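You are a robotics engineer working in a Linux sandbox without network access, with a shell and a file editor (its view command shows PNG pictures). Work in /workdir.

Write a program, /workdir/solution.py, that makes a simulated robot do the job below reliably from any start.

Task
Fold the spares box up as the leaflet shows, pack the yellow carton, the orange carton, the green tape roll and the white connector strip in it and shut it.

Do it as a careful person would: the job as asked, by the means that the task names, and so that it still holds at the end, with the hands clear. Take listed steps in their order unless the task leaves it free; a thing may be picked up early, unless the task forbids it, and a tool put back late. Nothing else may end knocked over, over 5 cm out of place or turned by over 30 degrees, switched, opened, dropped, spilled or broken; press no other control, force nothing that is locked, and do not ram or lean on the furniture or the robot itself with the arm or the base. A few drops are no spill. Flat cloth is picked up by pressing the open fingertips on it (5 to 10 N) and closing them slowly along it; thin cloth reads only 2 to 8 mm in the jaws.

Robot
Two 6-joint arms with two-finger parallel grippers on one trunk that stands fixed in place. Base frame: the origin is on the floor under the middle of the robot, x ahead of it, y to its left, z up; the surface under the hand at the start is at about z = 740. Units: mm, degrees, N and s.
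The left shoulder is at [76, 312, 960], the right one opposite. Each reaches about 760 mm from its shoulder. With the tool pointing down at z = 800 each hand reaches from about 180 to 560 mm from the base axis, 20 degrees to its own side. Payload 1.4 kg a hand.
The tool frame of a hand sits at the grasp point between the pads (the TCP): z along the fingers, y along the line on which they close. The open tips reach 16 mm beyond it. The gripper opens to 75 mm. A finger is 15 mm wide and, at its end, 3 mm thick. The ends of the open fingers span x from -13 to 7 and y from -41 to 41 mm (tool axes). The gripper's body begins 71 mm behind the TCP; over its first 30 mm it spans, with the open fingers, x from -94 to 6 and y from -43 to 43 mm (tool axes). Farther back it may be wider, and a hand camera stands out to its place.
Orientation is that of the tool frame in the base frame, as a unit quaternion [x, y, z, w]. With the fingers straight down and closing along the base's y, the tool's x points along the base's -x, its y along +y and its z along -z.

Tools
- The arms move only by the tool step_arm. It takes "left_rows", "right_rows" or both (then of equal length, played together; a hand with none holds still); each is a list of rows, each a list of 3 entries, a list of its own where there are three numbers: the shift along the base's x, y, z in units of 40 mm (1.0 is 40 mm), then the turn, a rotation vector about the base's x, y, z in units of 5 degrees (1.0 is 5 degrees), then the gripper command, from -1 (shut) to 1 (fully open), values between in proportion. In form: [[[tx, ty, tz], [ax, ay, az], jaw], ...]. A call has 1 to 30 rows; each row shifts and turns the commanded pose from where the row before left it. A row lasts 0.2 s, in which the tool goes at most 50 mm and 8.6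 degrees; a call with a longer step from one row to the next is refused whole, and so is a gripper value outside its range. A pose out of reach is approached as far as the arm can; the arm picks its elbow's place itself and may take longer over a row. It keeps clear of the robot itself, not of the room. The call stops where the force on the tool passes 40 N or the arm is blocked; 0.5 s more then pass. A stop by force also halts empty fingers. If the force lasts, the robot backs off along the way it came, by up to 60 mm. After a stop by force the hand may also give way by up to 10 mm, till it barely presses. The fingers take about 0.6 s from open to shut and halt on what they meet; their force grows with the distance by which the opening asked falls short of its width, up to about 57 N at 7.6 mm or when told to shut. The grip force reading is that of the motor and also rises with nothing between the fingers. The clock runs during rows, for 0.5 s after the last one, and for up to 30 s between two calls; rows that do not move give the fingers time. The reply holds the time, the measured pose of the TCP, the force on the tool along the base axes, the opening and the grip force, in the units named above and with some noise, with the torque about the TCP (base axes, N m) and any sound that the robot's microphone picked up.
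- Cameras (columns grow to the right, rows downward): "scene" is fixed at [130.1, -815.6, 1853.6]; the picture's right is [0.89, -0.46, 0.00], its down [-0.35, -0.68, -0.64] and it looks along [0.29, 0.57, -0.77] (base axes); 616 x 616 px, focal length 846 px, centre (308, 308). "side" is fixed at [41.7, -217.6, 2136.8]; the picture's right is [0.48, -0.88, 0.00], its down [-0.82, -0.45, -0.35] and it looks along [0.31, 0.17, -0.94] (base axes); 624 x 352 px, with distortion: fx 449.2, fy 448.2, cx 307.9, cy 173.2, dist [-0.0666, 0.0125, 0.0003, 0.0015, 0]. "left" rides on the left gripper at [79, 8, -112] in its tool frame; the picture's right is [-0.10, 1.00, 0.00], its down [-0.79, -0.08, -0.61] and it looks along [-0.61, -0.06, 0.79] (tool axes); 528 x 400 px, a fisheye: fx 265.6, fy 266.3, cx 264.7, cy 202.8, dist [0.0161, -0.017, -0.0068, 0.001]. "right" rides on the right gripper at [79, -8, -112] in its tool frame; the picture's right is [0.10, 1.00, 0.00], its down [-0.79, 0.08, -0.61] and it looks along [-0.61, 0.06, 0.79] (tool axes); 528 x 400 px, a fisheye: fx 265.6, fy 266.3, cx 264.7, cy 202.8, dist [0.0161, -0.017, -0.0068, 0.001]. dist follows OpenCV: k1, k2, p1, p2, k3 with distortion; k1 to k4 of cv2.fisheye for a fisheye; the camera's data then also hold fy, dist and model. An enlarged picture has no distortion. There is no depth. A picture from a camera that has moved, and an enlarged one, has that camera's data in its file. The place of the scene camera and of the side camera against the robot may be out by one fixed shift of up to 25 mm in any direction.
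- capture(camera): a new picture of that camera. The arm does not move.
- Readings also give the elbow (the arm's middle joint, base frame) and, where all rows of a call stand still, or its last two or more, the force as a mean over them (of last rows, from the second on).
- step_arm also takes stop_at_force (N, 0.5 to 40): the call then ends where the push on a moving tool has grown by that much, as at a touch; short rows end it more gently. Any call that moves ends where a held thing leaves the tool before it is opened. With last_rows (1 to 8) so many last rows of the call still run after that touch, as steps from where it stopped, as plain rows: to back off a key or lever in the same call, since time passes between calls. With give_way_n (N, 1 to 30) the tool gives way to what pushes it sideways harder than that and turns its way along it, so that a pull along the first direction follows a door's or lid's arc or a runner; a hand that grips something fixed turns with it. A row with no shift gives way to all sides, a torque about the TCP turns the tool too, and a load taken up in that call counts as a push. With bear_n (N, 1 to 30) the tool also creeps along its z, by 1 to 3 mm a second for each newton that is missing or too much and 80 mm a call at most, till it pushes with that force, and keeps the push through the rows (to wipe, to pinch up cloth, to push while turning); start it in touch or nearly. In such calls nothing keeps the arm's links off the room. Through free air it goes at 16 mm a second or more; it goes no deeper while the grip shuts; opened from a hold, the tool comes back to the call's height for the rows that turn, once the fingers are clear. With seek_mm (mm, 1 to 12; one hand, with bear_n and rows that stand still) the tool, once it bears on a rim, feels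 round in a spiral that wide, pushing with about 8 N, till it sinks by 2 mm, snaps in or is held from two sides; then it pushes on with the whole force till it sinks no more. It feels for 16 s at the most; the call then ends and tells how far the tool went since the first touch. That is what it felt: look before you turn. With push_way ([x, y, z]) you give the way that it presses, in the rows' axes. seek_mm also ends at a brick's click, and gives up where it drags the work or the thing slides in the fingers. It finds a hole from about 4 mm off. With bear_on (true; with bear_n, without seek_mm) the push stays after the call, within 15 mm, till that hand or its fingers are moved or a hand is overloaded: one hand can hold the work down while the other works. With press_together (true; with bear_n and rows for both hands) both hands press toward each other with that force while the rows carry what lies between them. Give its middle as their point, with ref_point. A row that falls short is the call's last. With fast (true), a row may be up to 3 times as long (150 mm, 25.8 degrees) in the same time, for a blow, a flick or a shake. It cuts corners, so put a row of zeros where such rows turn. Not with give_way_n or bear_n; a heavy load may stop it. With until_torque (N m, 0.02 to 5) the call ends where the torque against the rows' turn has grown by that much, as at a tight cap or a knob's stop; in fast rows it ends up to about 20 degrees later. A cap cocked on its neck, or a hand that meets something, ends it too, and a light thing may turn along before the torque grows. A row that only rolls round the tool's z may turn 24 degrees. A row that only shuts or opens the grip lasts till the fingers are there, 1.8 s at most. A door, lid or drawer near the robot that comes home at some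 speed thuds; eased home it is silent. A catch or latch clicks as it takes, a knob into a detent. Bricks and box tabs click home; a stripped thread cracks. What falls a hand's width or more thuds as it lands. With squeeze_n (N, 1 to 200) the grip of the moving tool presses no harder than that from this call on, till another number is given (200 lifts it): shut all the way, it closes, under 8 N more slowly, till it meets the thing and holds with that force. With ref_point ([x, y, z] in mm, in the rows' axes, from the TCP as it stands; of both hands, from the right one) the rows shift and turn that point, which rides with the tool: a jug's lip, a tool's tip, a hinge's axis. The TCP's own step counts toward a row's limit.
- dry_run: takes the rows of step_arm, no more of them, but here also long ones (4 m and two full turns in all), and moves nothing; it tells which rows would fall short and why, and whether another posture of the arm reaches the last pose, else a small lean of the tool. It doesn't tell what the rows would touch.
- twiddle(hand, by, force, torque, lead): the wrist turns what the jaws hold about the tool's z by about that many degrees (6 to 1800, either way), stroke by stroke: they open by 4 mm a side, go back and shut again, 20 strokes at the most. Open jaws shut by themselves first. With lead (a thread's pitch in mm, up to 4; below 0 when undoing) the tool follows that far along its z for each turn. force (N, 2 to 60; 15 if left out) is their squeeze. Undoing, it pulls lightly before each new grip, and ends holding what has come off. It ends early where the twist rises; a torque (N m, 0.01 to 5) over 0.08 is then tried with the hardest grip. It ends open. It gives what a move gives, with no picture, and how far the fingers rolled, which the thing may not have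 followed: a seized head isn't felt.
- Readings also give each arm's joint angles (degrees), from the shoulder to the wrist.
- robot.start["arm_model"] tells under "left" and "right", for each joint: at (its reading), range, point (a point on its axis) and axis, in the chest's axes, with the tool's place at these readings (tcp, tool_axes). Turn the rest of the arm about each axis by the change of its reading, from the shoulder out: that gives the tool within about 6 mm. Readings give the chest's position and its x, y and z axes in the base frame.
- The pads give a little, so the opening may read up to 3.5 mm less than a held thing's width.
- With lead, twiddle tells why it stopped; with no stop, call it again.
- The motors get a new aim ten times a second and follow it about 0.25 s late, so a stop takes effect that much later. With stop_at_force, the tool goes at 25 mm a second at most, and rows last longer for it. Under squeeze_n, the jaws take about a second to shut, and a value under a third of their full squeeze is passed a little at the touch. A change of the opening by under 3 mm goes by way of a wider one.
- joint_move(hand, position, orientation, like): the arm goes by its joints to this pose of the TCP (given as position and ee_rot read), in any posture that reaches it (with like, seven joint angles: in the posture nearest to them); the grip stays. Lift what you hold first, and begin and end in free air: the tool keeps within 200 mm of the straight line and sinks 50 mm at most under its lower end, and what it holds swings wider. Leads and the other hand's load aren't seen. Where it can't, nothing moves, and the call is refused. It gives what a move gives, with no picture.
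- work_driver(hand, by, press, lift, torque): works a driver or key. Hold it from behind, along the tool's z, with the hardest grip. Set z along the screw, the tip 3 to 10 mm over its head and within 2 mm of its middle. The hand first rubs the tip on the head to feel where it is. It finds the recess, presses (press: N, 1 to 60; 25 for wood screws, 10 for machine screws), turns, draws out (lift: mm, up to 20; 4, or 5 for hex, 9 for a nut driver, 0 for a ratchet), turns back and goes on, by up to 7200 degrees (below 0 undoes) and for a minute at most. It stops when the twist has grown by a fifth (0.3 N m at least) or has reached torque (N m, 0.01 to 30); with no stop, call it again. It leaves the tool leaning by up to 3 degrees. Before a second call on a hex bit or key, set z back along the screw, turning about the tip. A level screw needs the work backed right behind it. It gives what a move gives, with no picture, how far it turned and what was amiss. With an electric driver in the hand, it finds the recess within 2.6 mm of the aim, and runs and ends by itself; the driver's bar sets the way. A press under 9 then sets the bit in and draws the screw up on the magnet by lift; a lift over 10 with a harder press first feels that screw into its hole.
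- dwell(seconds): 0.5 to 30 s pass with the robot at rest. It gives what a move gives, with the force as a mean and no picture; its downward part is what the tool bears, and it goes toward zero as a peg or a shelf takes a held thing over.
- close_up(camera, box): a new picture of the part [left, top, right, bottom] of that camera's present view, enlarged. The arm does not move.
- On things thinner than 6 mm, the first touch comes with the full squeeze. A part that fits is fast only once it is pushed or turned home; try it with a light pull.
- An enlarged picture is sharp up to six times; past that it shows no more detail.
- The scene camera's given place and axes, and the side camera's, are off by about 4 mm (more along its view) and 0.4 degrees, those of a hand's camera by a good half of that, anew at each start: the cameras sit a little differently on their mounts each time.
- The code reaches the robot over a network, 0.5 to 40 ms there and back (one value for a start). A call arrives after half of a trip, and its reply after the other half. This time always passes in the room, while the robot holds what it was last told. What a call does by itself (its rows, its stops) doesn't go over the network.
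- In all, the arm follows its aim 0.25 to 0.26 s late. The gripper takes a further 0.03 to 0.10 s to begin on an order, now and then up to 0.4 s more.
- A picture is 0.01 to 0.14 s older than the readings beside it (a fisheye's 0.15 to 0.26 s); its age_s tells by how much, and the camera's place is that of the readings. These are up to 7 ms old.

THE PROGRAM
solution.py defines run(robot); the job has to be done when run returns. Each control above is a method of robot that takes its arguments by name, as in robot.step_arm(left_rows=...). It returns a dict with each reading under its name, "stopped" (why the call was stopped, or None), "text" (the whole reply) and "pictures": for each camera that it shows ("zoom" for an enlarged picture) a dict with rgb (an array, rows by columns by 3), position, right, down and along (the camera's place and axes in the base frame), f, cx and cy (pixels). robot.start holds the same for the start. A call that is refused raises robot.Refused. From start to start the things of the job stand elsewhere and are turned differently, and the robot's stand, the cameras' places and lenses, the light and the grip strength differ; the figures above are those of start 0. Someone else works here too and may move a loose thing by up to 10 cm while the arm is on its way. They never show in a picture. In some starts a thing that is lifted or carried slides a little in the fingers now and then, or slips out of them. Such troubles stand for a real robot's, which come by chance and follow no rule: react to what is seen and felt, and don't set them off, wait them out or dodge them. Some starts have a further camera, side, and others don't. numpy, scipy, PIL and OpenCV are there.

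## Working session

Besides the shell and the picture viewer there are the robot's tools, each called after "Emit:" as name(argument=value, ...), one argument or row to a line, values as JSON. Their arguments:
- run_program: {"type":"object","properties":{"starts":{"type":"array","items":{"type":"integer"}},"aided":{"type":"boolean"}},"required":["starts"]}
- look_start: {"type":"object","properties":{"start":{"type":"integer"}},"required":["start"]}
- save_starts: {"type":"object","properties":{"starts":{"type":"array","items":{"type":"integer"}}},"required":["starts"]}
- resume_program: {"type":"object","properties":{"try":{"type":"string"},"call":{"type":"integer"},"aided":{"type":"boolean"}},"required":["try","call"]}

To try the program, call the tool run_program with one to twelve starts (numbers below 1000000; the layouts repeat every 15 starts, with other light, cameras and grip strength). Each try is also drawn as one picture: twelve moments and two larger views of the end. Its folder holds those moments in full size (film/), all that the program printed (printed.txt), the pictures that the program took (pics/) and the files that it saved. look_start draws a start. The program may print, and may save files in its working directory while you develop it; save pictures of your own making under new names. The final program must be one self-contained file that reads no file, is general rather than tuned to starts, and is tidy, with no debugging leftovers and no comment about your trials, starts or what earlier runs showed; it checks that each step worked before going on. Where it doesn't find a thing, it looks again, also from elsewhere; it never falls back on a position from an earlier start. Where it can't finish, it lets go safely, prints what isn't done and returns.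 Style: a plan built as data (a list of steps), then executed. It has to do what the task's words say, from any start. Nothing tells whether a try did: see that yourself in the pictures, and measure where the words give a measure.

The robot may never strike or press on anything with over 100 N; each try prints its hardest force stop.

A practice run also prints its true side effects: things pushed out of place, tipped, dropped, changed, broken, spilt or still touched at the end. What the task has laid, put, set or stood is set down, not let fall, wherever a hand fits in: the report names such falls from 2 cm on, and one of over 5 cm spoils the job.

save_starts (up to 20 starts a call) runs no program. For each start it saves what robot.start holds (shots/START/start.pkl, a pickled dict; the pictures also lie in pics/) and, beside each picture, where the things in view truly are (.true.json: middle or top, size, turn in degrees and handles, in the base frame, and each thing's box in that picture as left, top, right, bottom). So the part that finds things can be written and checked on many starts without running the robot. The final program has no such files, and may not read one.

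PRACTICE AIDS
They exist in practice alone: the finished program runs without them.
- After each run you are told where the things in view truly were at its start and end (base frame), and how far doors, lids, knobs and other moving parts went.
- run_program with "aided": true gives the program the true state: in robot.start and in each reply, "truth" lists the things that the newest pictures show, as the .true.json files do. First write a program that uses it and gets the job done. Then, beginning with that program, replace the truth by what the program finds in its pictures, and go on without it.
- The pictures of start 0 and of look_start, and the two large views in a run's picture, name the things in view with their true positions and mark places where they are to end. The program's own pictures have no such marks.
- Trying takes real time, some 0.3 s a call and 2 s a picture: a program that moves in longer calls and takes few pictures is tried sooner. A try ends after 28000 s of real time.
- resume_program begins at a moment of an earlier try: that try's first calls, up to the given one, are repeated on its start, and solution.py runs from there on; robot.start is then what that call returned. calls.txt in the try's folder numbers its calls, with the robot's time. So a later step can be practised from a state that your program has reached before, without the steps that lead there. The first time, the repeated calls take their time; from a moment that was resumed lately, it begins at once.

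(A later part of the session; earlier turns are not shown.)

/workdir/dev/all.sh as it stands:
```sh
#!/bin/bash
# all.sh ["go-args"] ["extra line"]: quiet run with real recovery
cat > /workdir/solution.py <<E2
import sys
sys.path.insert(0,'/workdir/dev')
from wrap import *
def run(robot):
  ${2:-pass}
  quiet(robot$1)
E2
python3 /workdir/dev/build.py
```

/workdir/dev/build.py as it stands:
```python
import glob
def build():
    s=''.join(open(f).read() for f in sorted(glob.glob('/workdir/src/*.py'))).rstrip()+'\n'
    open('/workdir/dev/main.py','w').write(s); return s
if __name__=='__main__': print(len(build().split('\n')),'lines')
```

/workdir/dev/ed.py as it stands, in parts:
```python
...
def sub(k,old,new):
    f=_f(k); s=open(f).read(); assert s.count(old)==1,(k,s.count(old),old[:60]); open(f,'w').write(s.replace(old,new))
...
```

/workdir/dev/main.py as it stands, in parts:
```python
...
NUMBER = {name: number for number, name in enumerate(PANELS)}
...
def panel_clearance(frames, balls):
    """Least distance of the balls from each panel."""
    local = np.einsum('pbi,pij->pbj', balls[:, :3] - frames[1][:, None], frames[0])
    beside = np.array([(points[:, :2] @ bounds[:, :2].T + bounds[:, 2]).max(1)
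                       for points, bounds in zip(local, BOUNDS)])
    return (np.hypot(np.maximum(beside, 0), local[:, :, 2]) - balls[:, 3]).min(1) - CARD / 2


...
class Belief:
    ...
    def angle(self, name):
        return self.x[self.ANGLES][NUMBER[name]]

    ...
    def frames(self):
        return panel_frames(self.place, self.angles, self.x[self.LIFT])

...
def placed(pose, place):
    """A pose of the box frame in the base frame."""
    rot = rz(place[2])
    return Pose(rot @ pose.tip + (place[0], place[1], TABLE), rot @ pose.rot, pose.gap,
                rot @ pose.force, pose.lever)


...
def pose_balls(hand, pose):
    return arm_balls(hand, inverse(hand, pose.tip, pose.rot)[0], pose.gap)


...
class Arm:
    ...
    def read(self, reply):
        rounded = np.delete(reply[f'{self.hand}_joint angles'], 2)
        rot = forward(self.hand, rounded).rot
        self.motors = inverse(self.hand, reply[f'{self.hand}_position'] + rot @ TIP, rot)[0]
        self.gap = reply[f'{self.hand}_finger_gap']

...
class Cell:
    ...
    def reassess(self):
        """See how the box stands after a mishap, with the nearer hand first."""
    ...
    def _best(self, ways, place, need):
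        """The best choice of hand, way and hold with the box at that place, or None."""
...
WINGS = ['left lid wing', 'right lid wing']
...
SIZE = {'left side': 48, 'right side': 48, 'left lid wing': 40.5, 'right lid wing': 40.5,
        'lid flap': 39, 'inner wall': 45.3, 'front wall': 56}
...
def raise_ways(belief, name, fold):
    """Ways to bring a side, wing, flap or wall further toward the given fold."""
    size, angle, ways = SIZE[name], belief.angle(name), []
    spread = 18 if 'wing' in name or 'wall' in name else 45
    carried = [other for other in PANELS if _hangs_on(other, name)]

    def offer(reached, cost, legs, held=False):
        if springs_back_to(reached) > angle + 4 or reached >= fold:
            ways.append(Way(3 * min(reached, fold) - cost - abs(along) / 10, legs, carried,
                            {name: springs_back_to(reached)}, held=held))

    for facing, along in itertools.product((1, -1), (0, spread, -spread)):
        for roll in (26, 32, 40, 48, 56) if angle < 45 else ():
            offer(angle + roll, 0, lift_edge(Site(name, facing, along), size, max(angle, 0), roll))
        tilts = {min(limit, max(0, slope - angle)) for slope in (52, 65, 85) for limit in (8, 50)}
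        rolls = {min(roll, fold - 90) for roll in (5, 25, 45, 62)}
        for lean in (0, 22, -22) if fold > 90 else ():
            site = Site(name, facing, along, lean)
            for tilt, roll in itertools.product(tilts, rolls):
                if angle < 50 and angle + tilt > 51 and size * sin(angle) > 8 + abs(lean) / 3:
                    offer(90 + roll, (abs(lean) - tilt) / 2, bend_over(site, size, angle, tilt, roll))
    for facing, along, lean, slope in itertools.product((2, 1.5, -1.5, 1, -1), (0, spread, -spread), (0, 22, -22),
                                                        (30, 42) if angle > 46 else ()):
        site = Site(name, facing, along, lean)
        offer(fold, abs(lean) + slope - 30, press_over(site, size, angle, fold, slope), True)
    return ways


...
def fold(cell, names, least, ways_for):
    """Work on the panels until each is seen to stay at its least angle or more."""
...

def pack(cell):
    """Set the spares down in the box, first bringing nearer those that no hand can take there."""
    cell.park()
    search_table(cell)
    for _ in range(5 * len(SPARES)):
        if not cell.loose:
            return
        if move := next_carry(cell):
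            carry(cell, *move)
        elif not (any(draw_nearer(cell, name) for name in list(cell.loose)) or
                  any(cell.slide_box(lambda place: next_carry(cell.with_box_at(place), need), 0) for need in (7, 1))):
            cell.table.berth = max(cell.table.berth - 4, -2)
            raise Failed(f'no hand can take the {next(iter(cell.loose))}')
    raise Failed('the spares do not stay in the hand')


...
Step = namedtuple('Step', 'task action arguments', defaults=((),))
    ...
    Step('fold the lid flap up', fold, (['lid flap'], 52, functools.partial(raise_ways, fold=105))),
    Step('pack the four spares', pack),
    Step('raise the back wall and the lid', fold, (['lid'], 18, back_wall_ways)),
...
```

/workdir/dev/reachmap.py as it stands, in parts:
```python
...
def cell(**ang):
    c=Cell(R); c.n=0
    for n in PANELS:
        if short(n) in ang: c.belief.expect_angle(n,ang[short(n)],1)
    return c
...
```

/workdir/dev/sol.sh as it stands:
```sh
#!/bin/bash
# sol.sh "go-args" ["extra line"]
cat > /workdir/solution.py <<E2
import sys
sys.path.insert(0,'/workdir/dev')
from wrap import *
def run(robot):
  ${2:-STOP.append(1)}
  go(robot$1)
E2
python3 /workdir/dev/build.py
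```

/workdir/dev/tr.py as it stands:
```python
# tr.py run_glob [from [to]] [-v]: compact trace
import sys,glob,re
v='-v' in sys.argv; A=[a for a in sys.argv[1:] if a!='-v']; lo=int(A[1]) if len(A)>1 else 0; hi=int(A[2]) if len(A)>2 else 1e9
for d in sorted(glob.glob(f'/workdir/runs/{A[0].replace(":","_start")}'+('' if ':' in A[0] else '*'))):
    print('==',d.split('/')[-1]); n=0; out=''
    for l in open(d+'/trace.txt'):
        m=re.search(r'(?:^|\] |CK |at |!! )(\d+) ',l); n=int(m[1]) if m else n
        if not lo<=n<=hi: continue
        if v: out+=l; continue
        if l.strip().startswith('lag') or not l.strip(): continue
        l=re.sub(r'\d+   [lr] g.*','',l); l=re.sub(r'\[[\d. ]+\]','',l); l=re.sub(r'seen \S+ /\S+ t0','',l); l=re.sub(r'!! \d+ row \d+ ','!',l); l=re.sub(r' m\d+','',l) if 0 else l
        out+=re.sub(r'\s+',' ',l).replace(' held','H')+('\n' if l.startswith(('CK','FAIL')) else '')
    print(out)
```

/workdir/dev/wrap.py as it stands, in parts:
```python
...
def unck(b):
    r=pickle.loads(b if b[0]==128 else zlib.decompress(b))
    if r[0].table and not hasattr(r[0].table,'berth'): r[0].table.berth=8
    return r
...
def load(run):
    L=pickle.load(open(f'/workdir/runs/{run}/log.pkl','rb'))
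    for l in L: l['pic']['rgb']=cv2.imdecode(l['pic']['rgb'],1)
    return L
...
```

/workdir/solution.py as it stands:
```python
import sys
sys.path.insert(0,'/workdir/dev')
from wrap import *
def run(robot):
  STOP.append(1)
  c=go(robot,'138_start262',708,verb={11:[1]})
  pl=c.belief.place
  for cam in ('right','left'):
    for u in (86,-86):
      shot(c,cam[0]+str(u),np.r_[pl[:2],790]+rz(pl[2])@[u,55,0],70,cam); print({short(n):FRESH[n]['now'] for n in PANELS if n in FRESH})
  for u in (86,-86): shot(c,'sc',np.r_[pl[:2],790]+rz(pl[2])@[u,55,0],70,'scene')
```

```bash
cd /workdir/dev && export OMP_NUM_THREADS=1 OPENBLAS_NUM_THREADS=1; cat ../src/20_arm.py | sed -n 1,100p; python3 tr.py 138:262 491 528 -v | cut -c1-250; python3 - <<'EOF'
from wrap import *
c,tr=unck(pickle.load(open('../runs/138_start262/ck.pkl','rb'))[491])
ways=raise_ways(c.belief,'lid flap',105)
ch=c._best(ways,c.belief.place,5)
print(ch.hand,ch.way.merit,c.belief.place, c.belief.angle('lid flap'))
pl=c.belief.place; fr=c.belief.frames()
for i,leg in enumerate(ch.way.legs):
    for p in leg.poses[::max(1,len(leg.poses)//3)]+[leg.poses[-1]]:
        P=placed(p,pl); b=pose_balls(ch.hand,P); k=NUMBER['right lid wing']
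        cl=[panel_clearance(fr,b[j:j+1])[k] for j in range(len(b))]; j=np.argmin(cl)
        print(i,p.tip.round(),'clear %.0f'%cl[j],'ball',j,((b[j,:3]-P.tip)@P.rot).round(),b[j,3])
EOF
```

```text
# ---------------------------------------------------------------- arm model

SIDE = {'left': 1, 'right': -1}
OTHER = {'left': 'right', 'right': 'left'}
JOINT_LOW = np.array([-148.0, -88, 2, -88, 2, -118])
JOINT_HIGH = np.array([173.0, 118, 175, 88, 178, 118])
JOINT_FRICTION = np.array([0.4, 1.5, 0.95, 1.1, 1.05, 1.0])  # as lag behind the aim
JOINT_STIFFNESS = np.array([80.0, 80, 80, 10, 10, 10]) * RAD  # N m per degree
TIP = np.array([0.0, 0.0, 16.0])  # the fingertips in the tool frame
PALM = np.array([-94.0, 0.0, -87.0])  # the far edge of the gripper's body, from the fingertips
EYE = np.array([79.0, 0.0, -128.0])  # the hand's camera, from the fingertips
WRIST_TO_TIP = np.array([44.0, 0.0, 182.3])
UPPER_ARM, FOREARM = 264.0, 252.24
JAW_OPEN = 75.0

Chain = namedtuple('Chain', 'tip rot points axes wrist')


def forward(hand, q):
    """Fingertip pose, with a point on each joint's axis and that axis."""
    s = SIDE[hand]
    root = np.array([60.0, 300 * s, 960])
    swing = rz(-s * q[0])
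    shoulder = root + 20 * swing[:, 0]
    elbow = shoulder + swing @ ry(q[1]) @ [0, 0, UPPER_ARM]
    pitch = elbow + swing @ ry(q[1] + q[2] - 90) @ [245, 0, 60]
    wrist = swing @ ry(q[1] + q[2] + q[3] - 180)
    centre = pitch - 74 * wrist[:, 2]
    rot = wrist @ rx(s * (q[4] - 90)) @ rz(s * q[5]) @ DOWN
    points = np.array([root, shoulder, elbow, pitch, centre, centre])
    axes = np.array([-s * UP, *[swing[:, 1]] * 3, s * wrist[:, 0], -s * rot[:, 2]])
    return Chain(centre + rot @ WRIST_TO_TIP, rot, points, axes, wrist)


def inverse(hand, tip, rot):
    """Joint angles for a fingertip pose, and their least distance from any limit."""
    s = SIDE[hand]
    x, y, z = tip - rot @ WRIST_TO_TIP - (60, 300 * s, 960)
    azimuth = atan(y, x)
    m = rz(-azimuth) @ rot @ DOWN
    pitch = atan(m[0, 2], m[2, 2])
    lean = atan(-m[1, 2], math.hypot(m[1, 0], m[1, 1]))
    out = math.hypot(x, y) - 20 + 74 * sin(pitch)
    z += 74 * cos(pitch)
    bend = (out * out + z * z - UPPER_ARM ** 2 - FOREARM ** 2) / (2 * UPPER_ARM * FOREARM)
    bend = math.acos(min(1.0, max(-1.0, bend))) / RAD
    q2 = atan(out, z) - atan(FOREARM * sin(bend), UPPER_ARM + FOREARM * cos(bend))
    q3 = bend + 13.76
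    q = np.array([-s * azimuth, q2, q3, pitch - q2 - q3 + 180, 90 + s * lean,
                  s * atan(m[1, 0], m[1, 1])])
    stretch = UPPER_ARM + FOREARM - math.hypot(out, z)
    return q, min(stretch / 2, (q - JOINT_LOW).min(), (JOINT_HIGH - q).min())


def joint_torques(chain, point, force):
    """Torque (N m) about each joint of a force that acts at a point of the hand."""
    return (np.cross(point - chain.points, force) * chain.axes).sum(1) / 1000


def _row_of_balls(start, end, radius, count):
    return [[*p, radius] for p in np.linspace(start, end, count)]


FINGER_BALLS = np.array(_row_of_balls((1, 2, -6), (1, 12, -78), 6, 5)
                        + _row_of_balls((-8, 2, -6), (-86, 12, -78), 6, 7))
HAND_BALLS = np.array(
    [[x, y, -96, 13] for x in (-82, -57, -31, -6) for y in (-31, 0, 31)]
    + _row_of_balls((-44, 0, -125), (-44, 0, -200), 31, 4)
    + _row_of_balls((0, 0, -140), (60, 0, -140), 9, 3) + [[88, 0, -139, 26]])
WRIST_BALLS = np.array([[65, 0, 0, 46], [25, 0, 50, 44], [0, 0, 74, 44]], float)


def hand_balls(tip, rot, gap):
    """Balls (x, y, z, radius) that fill the gripper and its camera."""
    finger = FINGER_BALLS + (0, gap / 2, 0, 0)
    balls = np.vstack([finger, finger * (1, -1, 1, 1), HAND_BALLS])
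    balls[:, :3] = balls[:, :3] @ rot.T + tip
    return balls


def arm_balls(hand, q, gap):
    """Balls that fill the gripper, the wrist and the forearm."""
    chain = forward(hand, q)
    wrist = WRIST_BALLS.copy()
    wrist[:, :3] = wrist[:, :3] @ chain.wrist.T + chain.points[4]
    return np.vstack([hand_balls(chain.tip, chain.rot, gap), wrist,
                      _row_of_balls(chain.points[3], chain.points[2], 40, 6)])


def clearance(first, second):
    return (cdist(first[:, :3], second[:, :3]) - first[:, 3:] - second[:, 3]).min()


def shelf_clearance(balls):
    """Distance from the shelf on which the arms stand."""
    ahead = np.maximum(balls[:, 0] - 177, 0)
    above = np.maximum(abs(balls[:, 2] - 848) - 35, 0)
    return (np.hypot(ahead, above) - balls[:, 3]).min()


== 138_start262
491 seen 512,-297,27 /506,-292,28 t0 rlw=90/? [208.9 277.5]
CK 491 step 7
[r lf m121] 512   r g44/9N(5,-1,1) lf2 | g43/12N(0,-2,3) lf4 | g43/12N(0,-5,1) lf10 | g42/11N(0,-5,1) lf18 | g37/15N(0,-3,1) lf28 | g33/11N(4,-4,1) lf46 | g54/0N(7,1,-3) lf21
515 seen 514,-296,27 /508,-295,28 t0 lf=21/21 [139.1 167.7]
[r lf m326] 525   r g2/53N(-4,-13,2) lf55 | g2/54N(-7,-12,1) lf104 | g40/0N(2,-3,-2) lf59
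527 seen 504,-303,27 /507,-301,28 t0 lf=58/59 [205.  255.4]
CK 527 step 8

right 120.54564357024836 [ 512.4 -296.8   27. ] 0.18188119008278353
0 [  0. 290.  19.] clear 32 ball 21 [-60. -46. -54.] 6.0
0 [  0. 290.   7.] clear 23 ball 21 [-60. -46. -54.] 6.0
0 [  0. 290.   7.] clear 23 ball 21 [-60. -46. -54.] 6.0
1 [  0. 290.   1.] clear 19 ball 21 [-60. -46. -54.] 6.0
1 [  0. 288.   0.] clear 18 ball 21 [-60. -41. -54.] 6.0
1 [  0. 292.   0.] clear 18 ball 21 [-60. -34. -54.] 6.0
1 [  0. 297.   0.] clear 18 ball 21 [-60. -30. -54.] 6.0
2 [  0. 298.   0.] clear 19 ball 22 [-73. -24. -66.] 6.0
2 [  0. 298.  -0.] clear 18 ball 22 [-73. -24. -66.] 6.0
2 [  0. 298.  -1.] clear 17 ball 22 [-73. -24. -66.] 6.0
2 [  0. 298.  -1.] clear 17 ball 22 [-73. -24. -66.] 6.0
3 [ -0. 301.   3.] clear 19 ball 22 [-73. -24. -66.] 6.0
3 [ -0. 301.   4.] clear 19 ball 22 [-73. -24. -66.] 6.0
3 [ -0. 301.   4.] clear 19 ball 22 [-73. -24. -66.] 6.0
4 [ -0. 301.   5.] clear 18 ball 21 [-60. -22. -54.] 6.0
4 [ -0. 301.   6.] clear 17 ball 21 [-60. -22. -54.] 6.0
4 [ -0. 301.   6.] clear 17 ball 21 [-60. -22. -54.] 6.0
5 [ -0. 301.   7.] clear 15 ball 22 [-73. -24. -66.] 6.0
5 [ -0. 300.   9.] clear 13 ball 22 [-73. -24. -66.] 6.0
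5 [ -0. 300.   9.] clear 13 ball 22 [-73. -24. -66.] 6.0
6 [ -0. 299.  10.] clear 11 ball 22 [-73. -24. -66.] 6.0
6 [ -0. 299.  12.] clear 8 ball 22 [-73. -24. -66.] 6.0
6 [ -0. 298.  13.] clear 5 ball 22 [-73. -24. -66.] 6.0
6 [ -0. 297.  14.] clear 3 ball 22 [-73. -24. -66.] 6.0
6 [ -0. 297.  14.] clear 3 ball 22 [-73. -24. -66.] 6.0
7 [ -0. 297.  14.] clear 2 ball 22 [-73. -29. -66.] 6.0
7 [ -0. 301.  16.] clear 2 ball 22 [-73. -33. -66.] 6.0
7 [ -0. 304.  18.] clear 3 ball 22 [-73. -37. -66.] 6.0
7 [ -0. 284.  58.] clear 42 ball 20 [-47. -33. -42.] 6.0
7 [ -0. 284.  58.] clear 42 ball 20 [-47. -33. -42.] 6.0
```

View /workdir/dev/a.png

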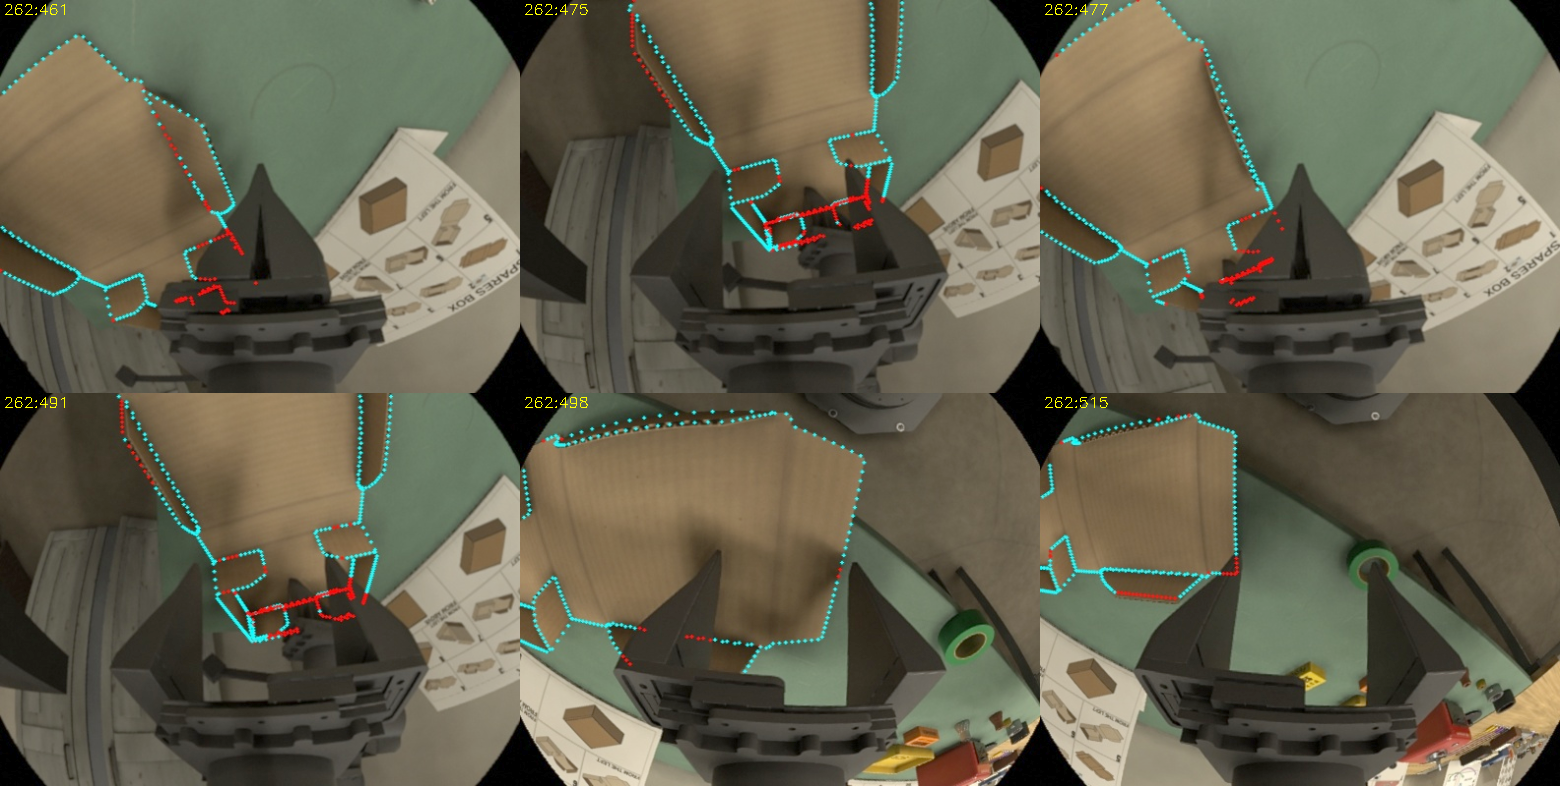

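```bash
cd /workdir/dev && export OMP_NUM_THREADS=1 OPENBLAS_NUM_THREADS=1; python3 - <<'EOF'
from wrap import *
import glob
for r in sorted(glob.glob('../runs/128_*')+glob.glob('../runs/13[78]_*')):
    try: CKS=pickle.load(open(r+'/ck.pkl','rb')); L=pickle.load(open(r+'/log.pkl','rb'))
    except Exception as e: print(r,e); continue
    T=open(r+'/trace.txt').read(); st={int(s):int(n) for n,s in re.findall(r'CK (\d+) step (\d+)',T)}
    if 8 not in st: continue
    out=[]
    for w in WINGS:
        seq=[(l['n'],l['truth'][w]['now']) for l in L if w in l['truth'] and l['n']>=st[7]-1]
        s=[]; last=None
        for n,a in seq:
            if last is None or abs(a-last)>1.2: s.append('%d:%.0f'%(min([k for k in st if st[k]>=n] or [99]),a)); last=a
        out.append(' '.join(s))
    c,tr=unck(CKS[st[7]]); ch=c._best(raise_ways(c.belief,'lid flap',105),c.belief.place,5); cl=None
    if ch:
        b=np.vstack([pose_balls(ch.hand,placed(leg.poses[-1],c.belief.place)) for leg in ch.way.legs]); cl=panel_clearance(c.belief.frames(),b)[[NUMBER[w] for w in WINGS]].round(),ch.way.legs[0].poses[0].tip[0].round()
    print(r[8:],'L',out[0],'| R',out[1],'| bel',[round(c.belief.angle(w)) for w in WINGS],cl)
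EOF
```

```text
128_start225 L 8:92 11:90 | R 8:91 11:90 | bel [92, 91] (array([27., 38.]), np.float64(-45.0))
128_start226 L 8:93 11:91 | R 8:92 | bel [93, 92] (array([26., 29.]), np.float64(-45.0))
128_start227 L 8:103 | R 8:93 | bel [103, 91] (array([19., 29.]), np.float64(-45.0))
128_start228 L 8:92 | R 8:93 11:92 | bel [92, 93] (array([29., 26.]), np.float64(45.0))
128_start229 L 8:92 | R 8:91 | bel [91, 91] (array([32., 27.]), np.float64(45.0))
128_start230 L 8:94 | R 8:92 | bel [94, 91] (array([25., 30.]), np.float64(-45.0))
128_start231 L 8:101 10:94 10:98 | R 8:92 | bel [98, 93] (array([22., 37.]), np.float64(-45.0))
128_start232 L 7:93 11:91 | R 7:92 | bel [93, 91] None
128_start233 L 7:92 11:90 | R 7:92 | bel [92, 92] (array([27., 29.]), np.float64(-45.0))
128_start234 L 7:89 | R 7:93 | bel [91, 92] (array([28., 29.]), np.float64(-45.0))
128_start235 L 8:94 11:93 | R 8:92 | bel [94, 93] (array([25., 28.]), np.float64(-45.0))
128_start239 L 8:93 | R 8:92 | bel [93, 91] (array([26., 29.]), np.float64(-45.0))
137_start236 L 7:98 11:96 | R 7:92 | bel [99, 92] (array([22., 29.]), np.float64(-45.0))
137_start237 L 8:96 | R 8:92 | bel [108, 92] (array([15., 31.]), np.float64(-45.0))
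137_start238 L 7:92 | R 8:90 | bel [92, 90] (array([28., 28.]), np.float64(45.0))
137_start240 L 8:98 11:96 | R 8:92 11:91 | bel [98, 91] (array([23., 29.]), np.float64(-45.0))
137_start242 L 8:93 | R 8:92 | bel [94, 90] (array([26., 30.]), np.float64(-45.0))
137_start243 L 8:92 | R 8:90 | bel [92, 90] (array([31., 28.]), np.float64(45.0))
137_start245 L 7:91 11:90 | R 7:92 11:90 | bel [92, 91] (array([27., 30.]), np.float64(-45.0))
137_start247 L 7:92 | R 7:92 | bel [93, 91] (array([26., 30.]), np.float64(-45.0))
137_start248 L 7:92 | R 7:92 | bel [93, 91] (array([26., 29.]), np.float64(-45.0))
138_start249 L 7:93 11:92 | R 7:90 11:88 | bel [94, 89] (array([25., 31.]), np.float64(-45.0))
138_start250 L 8:98 | R 8:92 | bel [99, 92] (array([22., 29.]), np.float64(-45.0))
138_start251 L 7:92 | R 7:94 | bel [94, 93] (array([25., 28.]), np.float64(-45.0))
138_start252 L 8:99 10:96 | R 8:92 11:90 | bel [98, 92] (array([22., 35.]), np.float64(-45.0))
138_start253 L 8:98 | R 8:91 | bel [97, 92] (array([25., 27.]), np.float64(45.0))
138_start254 L 8:96 | R 8:93 | bel [96, 91] (array([24., 29.]), np.float64(-45.0))
138_start256 L 8:101 | R 8:92 | bel [100, 92] (array([21., 29.]), np.float64(-45.0))
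138_start258 L 8:92 | R 8:99 11:98 | bel [93, 99] (array([27., 22.]), np.float64(45.0))
138_start259 L 8:92 | R 8:98 10:97 | bel [92, 98] (array([28., 23.]), np.float64(45.0))
138_start261 L 8:96 8:94 10:96 11:94 | R 8:92 11:91 | bel [95, 92] (array([25., 40.]), np.float64(-45.0))
138_start262 L 7:97 | R 8:93 8:79 99:75 | bel [97, 90] (array([52.,  3.]), np.float64(0.0))
138_start263 L 7:93 | R 7:92 11:89 | bel [94, 91] (array([26., 29.]), np.float64(-45.0))
```

```bash
cd /workdir/dev && export OMP_NUM_THREADS=1 OPENBLAS_NUM_THREADS=1; cat ed.py; cat mock.py mockall.sh; python3 - <<'EOF'
from ed import *
sub('70','''    """Ways to bring a side, wing, flap or wall further toward the given fold."""
    size, angle, ways = SIZE[name], belief.angle(name), []
    spread = 18 if 'wing' in name or 'wall' in name else 45
''','''    """Ways to bring a side, wing, flap or wall further toward the given fold.

    The flap is taken off its middle, so that the flank of the hand clears the wings.
    """
    size, angle, ways = SIZE[name], belief.angle(name), []
    spots = (30, -30, 45, -45) if 'flap' in name else (0, 45, -45) if 'side' in name else (0, 18, -18)
''')
sub('70','''itertools.product((1, -1), (0, spread, -spread)):''','''itertools.product((1, -1), spots):''')
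sub('70','''itertools.product((2, 1.5, -1.5, 1, -1), (0, spread, -spread), (0, 22, -22),''','''itertools.product((2, 1.5, -1.5, 1, -1), spots, (0, 22, -22),''')
sub('80','''def pack(cell):''','''def recheck(cell, names, least, ways_for):
    """Measure panels anew that later work may have brushed, and fold them again if need be."""
    for name in names:
        cell.in_work = (name,)
        cell.reassess()
    fold(cell, names, least, ways_for)


def pack(cell):''')
sub('80','''    Step('pack the four spares', pack),''','''    Step('see that both wings still stand upright', recheck, (WINGS, 86, wing_ways)),
    Step('pack the four spares', pack),''')
EOF
python3 build.py; cat ../src/75_pack.py
```

```text
import re,glob
def _f(k): return glob.glob(f'/workdir/src/{k}*.py')[0] if k[0].isdigit() else f'/workdir/{k}'
def sub(k,old,new):
    f=_f(k); s=open(f).read(); assert s.count(old)==1,(k,s.count(old),old[:60]); open(f,'w').write(s.replace(old,new))
def span(s,name):
    m=list(re.finditer(rf'^( *)(?:@\w+\n *)?(?:def|class) {name}\b',s,re.M)); assert len(m)==1,(name,len(m)); m=m[0]; ind=len(m[1])
    e=re.compile(rf'\n\n+(?= {{0,{ind}}}\S)|\s*\Z').search(s,m.end()); return m.start(),e.start()
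def put(k,name,text):
    """replace a def (text='' deletes it)"""
    f=_f(k); s=open(f).read(); a,b=span(s,name); t=text.strip('\n')
    open(f,'w').write(s[:a]+t+s[b:] if t else s[:a].rstrip('\n')+s[b:])
def after(k,name,text):
    f=_f(k); s=open(f).read(); a,b=span(s,name); t=text.strip('\n')
    open(f,'w').write(s[:b]+('\n\n' if t[0]==' ' else '\n\n\n')+t+s[b:])
def show(k,*names):
    s=open(_f(k)).read()
    for n in names: a,b=span(s,n); print(s[a:b]+'\n')

def cut(f,a,b,new):
    import glob; p=glob.glob(f'/workdir/src/{f}*')[0]; s=open(p).read(); i=s.index(a); j=s.index(b,i) if b else len(s); open(p,'w').write(s[:i]+new+s[j:])
import sys,os,json,glob,runpy; sys.path.insert(0,'/workdir/dev')
import build; build.build()
import wrap as W
from wrap import *
W.MOCK.append(1)
class Mock:
    class Refused(Exception): pass
    def __init__(s,st):
        s.start=pickle.load(open(f'/workdir/shots/{st}/start.pkl','rb')); T={}
        for f in glob.glob(f'/workdir/shots/{st}/pics/*.true.json'):
            for t in json.load(open(f))['things']: T[t['name']]=t
        s.start['truth']=list(T.values())
    def step_arm(s,**k):
        r=dict(stopped=None,text='time heard: click')
        for h,a in s.cell.arms.items():
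            q=inverse(h,a.goal.tip,a.goal.rot)[0]; q=q-s.cell.belief.joint_error(h,forward(h,q),a.way); c=forward(h,q)
            r.update({h+'_joint angles':np.insert(q,2,0),h+'_position':c.tip-c.rot@TIP,h+'_finger_gap':a.goal.gap or s.zero,h+'_force':[0,0,0],h+'_gripper_force':0})
        return r
    zero=50
    def dwell(s,**k): return s.step_arm()
    def capture(s,camera): return dict(s.step_arm(),pictures=s.start['pictures'])
_ns=Cell.note_spares
def survey(c):
    f=f'/tmp/mock/s{ST}.pkl'
    if not os.path.exists(f):
        run=[r for r in sorted(glob.glob('/workdir/runs/*_start*')) if int(r.split('start')[-1])%15==ST and os.path.basename(r)[:3] in ('118','119','125','128','137')][-1]
        V=[mkview(l) for l in load(os.path.basename(run))[:10]]; W.MOCK.clear(); c.belief=find_blank(V); W.MOCK.append(1); _ns(c,V)
        pickle.dump((c.belief,c.loose,Table(V,rim_points(c.belief.frames())+[spare_rim(*s) for s in c.loose.items()])),open(f,'wb'))
    c.park(); c.belief,c.loose,c.table=pickle.load(open(f,'rb')); print(fmt(c.belief.place),end=' ')
PLAN[0]=PLAN[0]._replace(action=survey)
def ns(c,V):
    for n,(p,box) in SIM.items():
        if n not in c.spares(): (c.packed if box else c.loose)[n]=p
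Cell.note_spares=ns; _n1=Cell.note_spare; Cell.note_spare=lambda c,n,V,q:_n1(c,n,V,q) if len(V)>1 else True; main.holds=lambda *a:True
_fs=Cell.forget_spare
def fs(c,n):
    if n in c.loose: SIM[n]=(c.loose[n],False)
    _fs(c,n)
Cell.forget_spare=fs
os.makedirs('/tmp/mock',exist_ok=True); os.chdir('/tmp/mock')
if __name__=='__main__':
  for a in sys.argv[1:]:
    ST=int(a.strip('p'))%15; SIM.clear(); print('L%d'%ST,end=' ')
    c=go(Mock(ST)) if 'p' in a else runpy.run_path('/workdir/solution.py')['run'](Mock(ST)); print('END')
    if c: c.robot=None; pickle.dump(c,open(f'/tmp/mock/end{ST}.pkl','wb'))
#!/bin/bash
# mockall.sh "layouts A" "layouts B"
export OMP_NUM_THREADS=1 OPENBLAS_NUM_THREADS=1; cd /workdir/dev; python3 build.py
python3 mock.py $(for i in $1; do echo p$i; done) > /tmp/m1.txt 2>&1 & sleep 1; python3 mock.py $(for i in $2; do echo p$i; done) > /tmp/m2.txt 2>&1; wait
cat /tmp/m1.txt /tmp/m2.txt | sed -E 's/\[[lr] [a-z]+ m-?[0-9]+( held)?\] /./g; s/ m[0-9]+\]/]/g; s/ [0-4]s\|/|/g; s/ pick//g; s/ s0\]/]/g' | cut -c1-700
2256 lines


# ---------------------------------------------------------------- carrying the spares

# The hand's turn against the spare, its lean about the line of the jaws, and how far short of the
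# spare's middle it grips.
Grip = namedtuple('Grip', 'hand name turn lean short')
SQUEEZE = {'squeeze_n': 25}


def grip_width(grip):
    return SPARES[grip.name].size[grip.turn % 180 != 90]


def grip_pose(grip, place, play, above=0):
    """The hand round a spare at the place, with so much play between them."""
    rot = rz(place[2] + grip.turn)
    tip = np.array([*place[:2], TABLE + 3.5 + 8 * sin(grip.lean) + above]) - grip.short * rot[:, 0]
    return Pose(tip, rot @ ry(-grip.lean) @ DOWN, np.clip(grip_width(grip) + play, 0, JAW_OPEN))


def sighting_pose(grip, place):
    """A pose near the grip from which the camera sees the whole spare."""
    pose = grip_pose(grip, place, JAW_OPEN)
    return pose._replace(tip=pose.tip - pose.rot @ (25, 0, 60))


def grip_margin(cell, grip, poses, frames, need):
    """Least margin of the gripping arm in the poses, or None if it comes too near anything."""
    sweep = cell.sweep(grip.hand, poses, frames, [grip.name], need)
    others = {name: place for name, place in cell.spares().items() if name != grip.name}
    if sweep and cell.room_round(sweep[1], others) > 1 and cell.clear_of_other(grip.hand, sweep[1]):
        return sweep[0]
    return None


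def open_grips(cell, name, need):
    """The grips that a hand can take on a loose spare with that margin, each after its merit."""
    place, frames, round_ = cell.loose[name], cell.belief.frames(), SPARES[name].round
    for hand, angle, lean, short in itertools.product(SIDE, range(0, 360, 30 if round_ else 90),
                                                      (0, 12, 24, 34, 41, 46), (0, 16)):
        grip = Grip(hand, name, angle, lean, short)
        if cell.letdowns[grip] < 3 and (not short or lean > 40 and angle % 180 == 0 and not round_):
            entry = sighting_pose(grip, place)
            margin = grip_margin(cell, grip, [grip_pose(grip, place, 20), entry], frames, need)
            if margin and cell.can_leave(hand, entry):
                hidden, _ = cast_rays(frames, entry.tip + entry.rot @ EYE, spare_rim(name, place) + 5 * UP, -1)
                ease = np.interp(margin, (1, 6, 15), (-20, 6, 15)) - 80 * hidden.mean()
                yield ease - (lean + grip_width(grip) + short) / 4 - 8 * cell.letdowns[grip], grip


def leeway(belief, name, place):
    """How far a spare at that place in the box is from the back wall and from where wings and flap go in."""
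    u, v, _ = spare_rim(name, place).T
    left, right = (75 - SIZE[wing] * sin(max(belief.angle(wing) - 90, 0)) for wing in WINGS)
    return np.min([u + left, right - u, v + 63, 82 - v])


def places_in_box(cell, name):
    """Free places for a spare, each after its merit. The spares have most room if they lie like a pinwheel."""
    others = [spare_balls(other, place) for other, place in cell.packed.items() if other != name]
    edges = (-66, -58, -45, 0, 45, 58, 66)
    for *corner, angle in itertools.product(edges, edges, range(0, 360, 30)):
        u, v = corner - np.sign(corner) * spare_rim(name, (0, 0, angle)).max(0)[:2]
        place = np.array([u, v + 10, angle])
        free = leeway(cell.belief, name, place)
        room = min([14] + [clearance(spare_balls(name, place), balls) for balls in others])
        if min(free, room) > 4:
            lengthwise = SPARES[name].round or abs(cos(angle) if u * v > 0 else sin(angle))
            yield (abs(u) + abs(v)) / 2 + 15 * lengthwise + 2 * room + 3 * min(free, 14), place


def places_on_table(cell, name, worth, gain):
    """Free places on the table that are worth so much more than the spare's, each after its merit."""
    others = {other: place for other, place in cell.loose.items() if other != name}
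    least = worth(*cell.loose[name]) + gain
    for x, y in itertools.product(range(280, 631, 35), range(-210, 421, 35)):
        ball = np.array([[x, y, TABLE + 5, 35]])
        room = min(cell.room_round(ball, others), panel_clearance(cell.belief.frames(), ball).min(),
                   cell.table.margin(ball) - 20, 45)
        for angle in range(0, 360, 30) if room > 15 else ():
            if worth(x, y, angle) > least:
                yield room / 2 + worth(x, y, angle) / 3, np.array([x, y, angle])


def places_between_hands(cell, name):
    """Places nearer to the farther hand, best with the spare pointing at the hand beside the box."""
    def handiness(x, y, angle):
        pointing = SPARES[name].round or abs(cos(angle - bearing(cell.nearer_hand(), (x, y))))
        return 70 * pointing - math.hypot(x - 60, abs(y) + 300)

    return places_on_table(cell, name, handiness, 25)


def remoteness(x, y, _angle):
    """How far a place is from where the two hands work best together."""
    return math.hypot(x - 380, max(y - 50, 0))


def places_aside(cell, name):
    return places_on_table(cell, name, remoteness, 40)


def best_carry(cell, names, places_for, need=1):
    """The best grip and goal for one of these loose spares, or None."""
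    into_box = places_for is places_in_box
    box, frames, options = cell.belief.place * into_box, cell.belief.frames(), []
    for name in names:
        goals = list(places_for(cell, name))
        options += [(merit + worth, grip, goal) for merit, grip in open_grips(cell, name, need)
                    for worth, goal in goals if grip.lean < 40 or places_for is places_between_hands]
    for _, grip, goal in sorted(options, key=lambda option: -option[0]):
        poses = (placed(grip_pose(grip, goal, 14, above - TABLE), box) for above in (CARD, 70))
        if grip_margin(cell, grip, poses, frames, need + 5):
            return grip, goal, into_box
    return None


def next_carry(cell, need=1):
    """A carry into the box, or else one that brings a spare nearer to the other hand."""
    return (best_carry(cell, cell.loose, places_in_box, need)
            or best_carry(cell, cell.loose, places_between_hands, need))


def holds(arm, grip):
    """Whether the jaws are as wide as the spare, which may also lie on its side."""
    return any(abs(arm.gap - width) < 6 for width in SPARES[grip.name].size if width <= grip_width(grip))


def pick_up(cell, grip):
    """Take a spare. False if it lies elsewhere by now or does not come into the grip."""
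    arm, place = cell.arms[grip.hand], cell.loose[grip.name]
    cell.arms[OTHER[grip.hand]].park()
    arm.travel(sighting_pose(grip, place))
    view, entry = cell.picture(grip.hand), arm.goal
    cell.belief.aim(view)
    cell.note_spares([view])
    if not cell.note_spare(grip.name, [view], 1):
        cell.forget_spare(grip.name)
        return False
    shift = cell.loose[grip.name] - place
    shift[2] = 0 if SPARES[grip.name].round else wrap(2 * shift[2]) / 2
    if length(shift) > 20:
        return False
    place = place + shift
    arm.work(drawn_back(grip_pose(grip, place, 20), 26))
    arm.settle()
    arm.work(grip_pose(grip, place, 20), speed=40)
    arm.work(*[grip_pose(grip, place, -JAW_OPEN)] * 5, **SQUEEZE)
    cell.handled.add(grip.name)
    cell.forget_spare(grip.name)
    taken = holds(arm, grip)
    pose = arm.goal if taken else grip_pose(grip, place, 20)
    arm.move(pose, drawn_back(pose, 40), entry._replace(gap=pose.gap), speed=60)
    return taken and holds(arm, grip)


def pose_at(cell, grip, goal, into_box, play, above):
    return placed(grip_pose(grip, goal, play, above + CARD * into_box - TABLE), cell.belief.place * into_box)


def lower_hand(cell, grip, goal, into_box, play):
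    """Bring the hand down to a place in the box or on the table."""
    arm, at = cell.arms[grip.hand], functools.partial(pose_at, cell, grip, goal, into_box, play)
    arm.travel(at(67))
    if into_box:
        cell.belief.expect_place(cell.belief.place, 8)
        if not cell.belief.update(cell.picture(grip.hand)):
            raise Failed('the box is not under the hand')
    arm.work(at(26), speed=60)
    arm.settle()
    arm.work(at(-2), speed=30)


def release(cell, grip, goal, into_box):
    cell.arms[grip.hand].work(*(pose_at(cell, grip, goal, into_box, 14, above) for above in (-1, -1, -1, 67)), speed=60)


def set_down(cell, grip, goal, into_box):
    """Carry the held spare to its goal. False if it is lost on the way."""
    lower_hand(cell, grip, goal, into_box, -JAW_OPEN)
    arrived = holds(cell.arms[grip.hand], grip)
    release(cell, grip, goal, into_box)
    return arrived


def set_right(cell, grip, goal):
    """Grip a packed spare again where it was let go, and move it by as much as it lies off its goal."""
    better = goal + np.clip(goal - cell.packed[grip.name], -20, 20) * (1, 1, 0)
    lower_hand(cell, grip, goal, True, 14)
    cell.forget_spare(grip.name)
    cell.arms[grip.hand].work(*(pose_at(cell, grip, place, True, -JAW_OPEN, above) for place, above in
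                                [(goal, 0)] * 6 + [(goal, 6), (better, 6), (better, -2)]), speed=30, **SQUEEZE)
    release(cell, grip, better, True)
    find_missing(cell, views_round(cell, grip.hand, cell.belief.place))


def views_round(cell, hand, place):
    """Pictures of a place from three sides."""
    point = np.array([*place[:2], TABLE])
    for roll in (0, 80, -80):
        rot = rz(bearing(hand, point) + roll) @ DOWN
        if cell.arms[hand].visit(Pose(point - 45 * rot[:, 0], rot, JAW_OPEN), cell.safe_height()):
            yield cell.picture(hand)


def find_missing(cell, views):
    """Take pictures for as long as a spare is not accounted for."""
    while cell.missing() and (view := next(views, None)):
        cell.belief.update(view)
        cell.note_spares([view])


def search_table(cell):
    find_missing(cell, (view for hand in SIDE for view in cell.overview(hand)))
    cell.account_for_spares()


def carry(cell, grip, goal, into_box):
    """Try to take a spare to its goal, and see where it lies after that."""
    place, arrived = cell.loose[grip.name], False
    cell.letdowns[grip] += 1
    if pick_up(cell, grip):
        try:
            arrived = set_down(cell, grip, goal, into_box)
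        except Failed:
            if holds(cell.arms[grip.hand], grip):
                set_down(cell, grip, place, False)
                raise
        cell.letdowns[grip] -= arrived
        place = cell.belief.place if into_box else goal
    find_missing(cell, views_round(cell, grip.hand, place))
    if arrived and grip.name in cell.packed and leeway(cell.belief, grip.name, cell.packed[grip.name]) < 0:
        set_right(cell, grip, goal)
    if arrived and grip.name in cell.missing():
        (cell.packed if into_box else cell.loose)[grip.name] = goal
    search_table(cell)


def drags(cell, hand, name):
    """Poses in which shut fingers hook over a spare before and after drawing it toward their arm."""
    place, frames = cell.loose[name], cell.belief.frames()
    others = {other: spot for other, spot in cell.loose.items() if other != name}
    axes, top = rz(bearing(hand, place)), np.array([*place[:2], TABLE + SPARES[name].size[2]])
    far = ((spare_rim(name, place) - top) @ axes[:, 0]).max()
    for distance, aside in itertools.product((100, 70, 40), (0, 15, -15, 35, -35)):
        step = -distance * (axes @ rz(aside))[:, 0]
        swept = np.vstack([spare_balls(name, place + step * part) for part in (0.3, 0.65, 1)])
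        if min(cell.room_round(swept, others), panel_clearance(frames, swept).min() - 15) > 0:
            for beyond, lean, roll, yaw in itertools.product(range(20, 0, -2), (20, 45, 52, 58, 63, 67, 70),
                                                             (90, -90), (0, 0.05, 0.1, 0.14)):
                tip = top + axes @ (far + beyond, 0, -min(beyond * cos(lean) / sin(lean), 10))
                first = Pose(tip, axes @ ry(-lean) @ rx(yaw * roll) @ rz(roll) @ DOWN, 0)
                yield first, first._replace(tip=tip + step)


def draw_nearer(cell, name):
    """Slide a spare that no hand can grip with a fingertip. False if that does not move it."""
    place, frames = cell.loose[name], cell.belief.frames()
    grip = Grip('left' if place[1] > 0 else 'right', name, 0, 0, 0)
    ends = next((ends for ends in drags(cell, grip.hand, name) if grip_margin(cell, grip, ends, frames, 1)), None)
    if not ends or any(open_grips(cell, name, 1)):
        return False

    def at(part, above, press=0):
        pose = between(*ends, part)
        return pose._replace(tip=pose.tip + above * UP, force=-press * UP)

    arm = cell.arms[grip.hand]
    cell.arms[OTHER[grip.hand]].park()
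    arm.travel(at(0.5, 60))
    arm.work(at(0, 45), at(0, 20), speed=50)
    arm.settle()
    cell.forget_spare(name)
    for poses in ([at(0, -2)], [at(0, -2, 2)] * 3, [at(1, -2, 2)], [at(1, 0), at(1, 60)]):
        arm.work(*poses, speed=30)
    find_missing(cell, views_round(cell, grip.hand, ends[1].tip))
    search_table(cell)
    return length((cell.spares()[name] - place)[:2]) > 3


def put_aside(cell):
    """Make room for the box by moving the spare that is most in the way."""
    cell.park()
    for name in sorted(cell.loose, key=lambda name: remoteness(*cell.loose[name])):
        if move := best_carry(cell, [name], places_aside):
            return carry(cell, *move)
    raise Failed('there is no place for the box from which the step can be done')
```

```bash
cd /workdir/dev && ./sol.sh ",'138_start262',527,verb={9:[1]}" "pass"
```

```text
2256 lines
```

Emit:
resume_program(
  try="138_start262",
  call=527,
  aided=true,
)

```text
start 262: the program ran to its end; ended at 1934 s after 277 calls; force stops 0; side effects: none; picture: runs/141_start262/film.png
truly, at the start (base frame, mm): spares box middle [487.0, -249.0, 741.0], turned -20.0 degrees; yellow carton middle [536.0, 178.0, 749.0], turned 167.0 degrees; spares box inside top [488.0, -248.0, 743.0], turned -20.0 degrees; orange carton middle [496.0, 292.0, 749.0], turned -88.0 degrees; green tape roll middle [340.0, 126.0, 749.0], turned 28.0 degrees; white connector strip middle [610.0, 120.0, 748.0], turned 164.0 degrees; spares box left back ear middle [420.0, -112.0, 741.0], turned to 0.0 degrees (shut 90.0, open 0.0); spares box left side middle [384.0, -211.0, 741.0], turned to 0.0 degrees (shut 90.0, open 0.0); spares box left lid wing middle [466.0, -18.0, 741.0],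 turned to 0.0 degrees (shut 90.0, open 0.0); brass thumb nut middle [405.0, 515.0, 747.0], turned -90.0 degrees; rusty burr middle [405.0, 425.0, 755.0], turned -90.0 degrees; spares box back wall middle [524.0, -150.0, 741.0], turned to -0.0 degrees (shut 90.0, open 0.0); spares box left front ear middle [346.0, -312.0, 741.0], turned to -0.0 degrees (shut 90.0, open 0.0); ring burr middle [405.0, 590.0, 752.0], turned -90.0 degrees; spares box lid middle [559.0, -56.0, 741.0], turned to 0.0 degrees (shut 90.0, open 0.0); new burr middle [450.0, 355.0, 755.0], turned -90.0 degrees
truly, at the end (base frame, mm): spares box middle [448.0, -108.0, 741.0], turned 11.0 degrees; yellow carton middle [488.0, -115.0, 752.0], turned -77.0 degrees; spares box inside top [448.0, -106.0, 743.0], turned 11.0 degrees; orange carton middle [467.0, -51.0, 752.0], turned -169.0 degrees; green tape roll middle [422.0, -145.0, 752.0], turned 125.0 degrees; white connector strip middle [396.0, -83.0, 751.0], turned -78.0 degrees; rusty burr middle [405.0, 425.0, 755.0], turned -90.0 degrees; brass thumb nut middle [405.0, 515.0, 747.0], turned -90.0 degrees; ring burr middle [405.0, 590.0, 752.0], turned -90.0 degrees; new burr middle [450.0, 355.0, 755.0], turned -90.0 degrees; spares box left front ear middle [407.0, -196.0, 766.0], turned to 89.6 degrees (shut 90.0, open 0.0); coffee grinder middle [545.0, 515.0, 808.0], turned -90.0 degrees; spares box wall top middle [464.0, -185.0, 789.0], turned to 92.0 degrees (shut 90.0, open 0.0); spares box front wall middle [464.0, -188.0, 766.0], turned to 89.4 degrees (shut 90.0, open 0.0); spares box inner wall middle [463.0, -181.0, 766.0], turned to 87.1 degrees (shut 90.0, open 0.0); spares box left side middle [363.0, -125.0, 766.0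], turned to 89.7 degrees (shut 90.0, open 0.0)
truly, parts that move: spares box left back ear turns from 90 (shut) to 0 (open) degrees: 0 at the start, -5.8 to 152.6 on the way, 89.4 at the end; spares box left side turns from 90 (shut) to 0 (open) degrees: 0 at the start, 0 to 138.5 on the way, 89.7 at the end; spares box left lid wing turns from 90 (shut) to 0 (open) degrees: 0 at the start, -0.5 to 162.6 on the way, 96.1 at the end; spares box back wall turns from 90 (shut) to 0 (open) degrees: -0 at the start, -5.4 to 90.9 on the way, 87.6 at the end; spares box left front ear turns from 90 (shut) to 0 (open) degrees: -0 at the start, -5.6 to 140.5 on the way, 89.6 at the end; spares box lid turns from 90 (shut) to 0 (open) degrees: 0 at the start, -0.3 to 95 on the way, 94.9 at the end; spares box inner wall turns from 90 (shut) to 0 (open) degrees: 0 at the start, -0.1 to 111.2 on the way, 87.1 at the end; spares box wall top turns from 90 (shut) to 0 (open) degrees: -0 at the start, -3.9 to 96.4 on the way, 92 at the end
529 seen 511,-302,27 /507,-301,28 t0 lf=58/59 [135.5 193.1]
531 seen 505,-303,27 /507,-301,28 t0 lf=58/59 [144. 196.]
[l rlw m447 held] 548   l g0/43N(-3,5,-9) rlw138 | g0/43N(-2,-2,-1)F-1,-1,-4 rlw163 | g0/43N(-2,2,-6) rlw97
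550 seen 510,-306,27 /507,-301,28 t0 rlw=96/? [252.  299.4]
CK 550 step 9
[r pick green t240 l0 s0] 561 True gap 47.7 0,0,0 / 355,106,30 z802 t2 -> box -35,-25,150 569 489,-344,177 / 493,-342,143 z752 t0 
[l pick white t180 l34 s0] 582 True gap 19.4 0,0,0 / 596,123,164 z804 t0 -> table 385,35,60 589 385,35,60 / 374,34,60 z748 t0 
[r pick white t0 l12 s0] 600 True gap 19.7 0,0,0 / 374,35,59 z811 t2 -> box -48,38,270 608 449,-292,297 / 440,-284,-62 z751 t0 
RIGHT white -48,38,270 was -51,52,93 now -47,39,91
[l pick yello t180 l24 s0] 635 True gap 33.2 0,0,0 / 535,182,168 z807 t1 -> table 385,35,60 642 385,35,60 / 378,40,60 z749 t0 
[r pick yello t0 l12 s0] 654 True gap 33.7 0,0,0 / 377,36,62 z810 t2 -> box 41,-22,270 663 554,-304,298 / 548,-294,-60 z752 t0 
[l pick orang t0 l41 s16] 675 True gap 28.9 0,0,0 / 497,270,-91 z807 t0 -> table 385,35,240 683 385,35,240 / 378,43,61 z749 t0 
[r pick orang t90 l0 s0] 695 True gap 56.6 0,0,0 / 356,48,60 z804 t1 -> box 29,53,180 704 513,-242,207 / 509,-238,-151 z752 t0 
CK 708 step 10
[r slide 451,-93,11 m20] 713   r     NOFIT 715 [  6.5 177.1]
   NOFIT 715 [ 27.  180.8]
715 seen 448,-95,11 /441,-95,12 t0 l=0/? [123. 174.]
[l bw m47] 741   l g2 l9 lf59 | g2 l23 lf59 744 seen 446,-98,11 /443,-96,12 t0 bw=17/18 l=14/12 lf=59/59 [261.6 313.5]
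CK 744 step 11
[l bw m27] 800   l g0 bw91 l27 | g22 bw88 l95 lf85 803 seen 453,-109,10 /448,-108,11 t0 bw=84/88 l=97/95 lf=85/85 [96.5 96.9]
CK 803 step 12
CK 804 step 13
```

```bash
cd /workdir/dev && cp -r ../src /tmp/src_bak14 && ./all.sh && df -h /workdir | tail -1; du -sh ../runs
```

```text
2256 lines
/dev/vda        252G   17G   65G  21% /
15G	../runs
```

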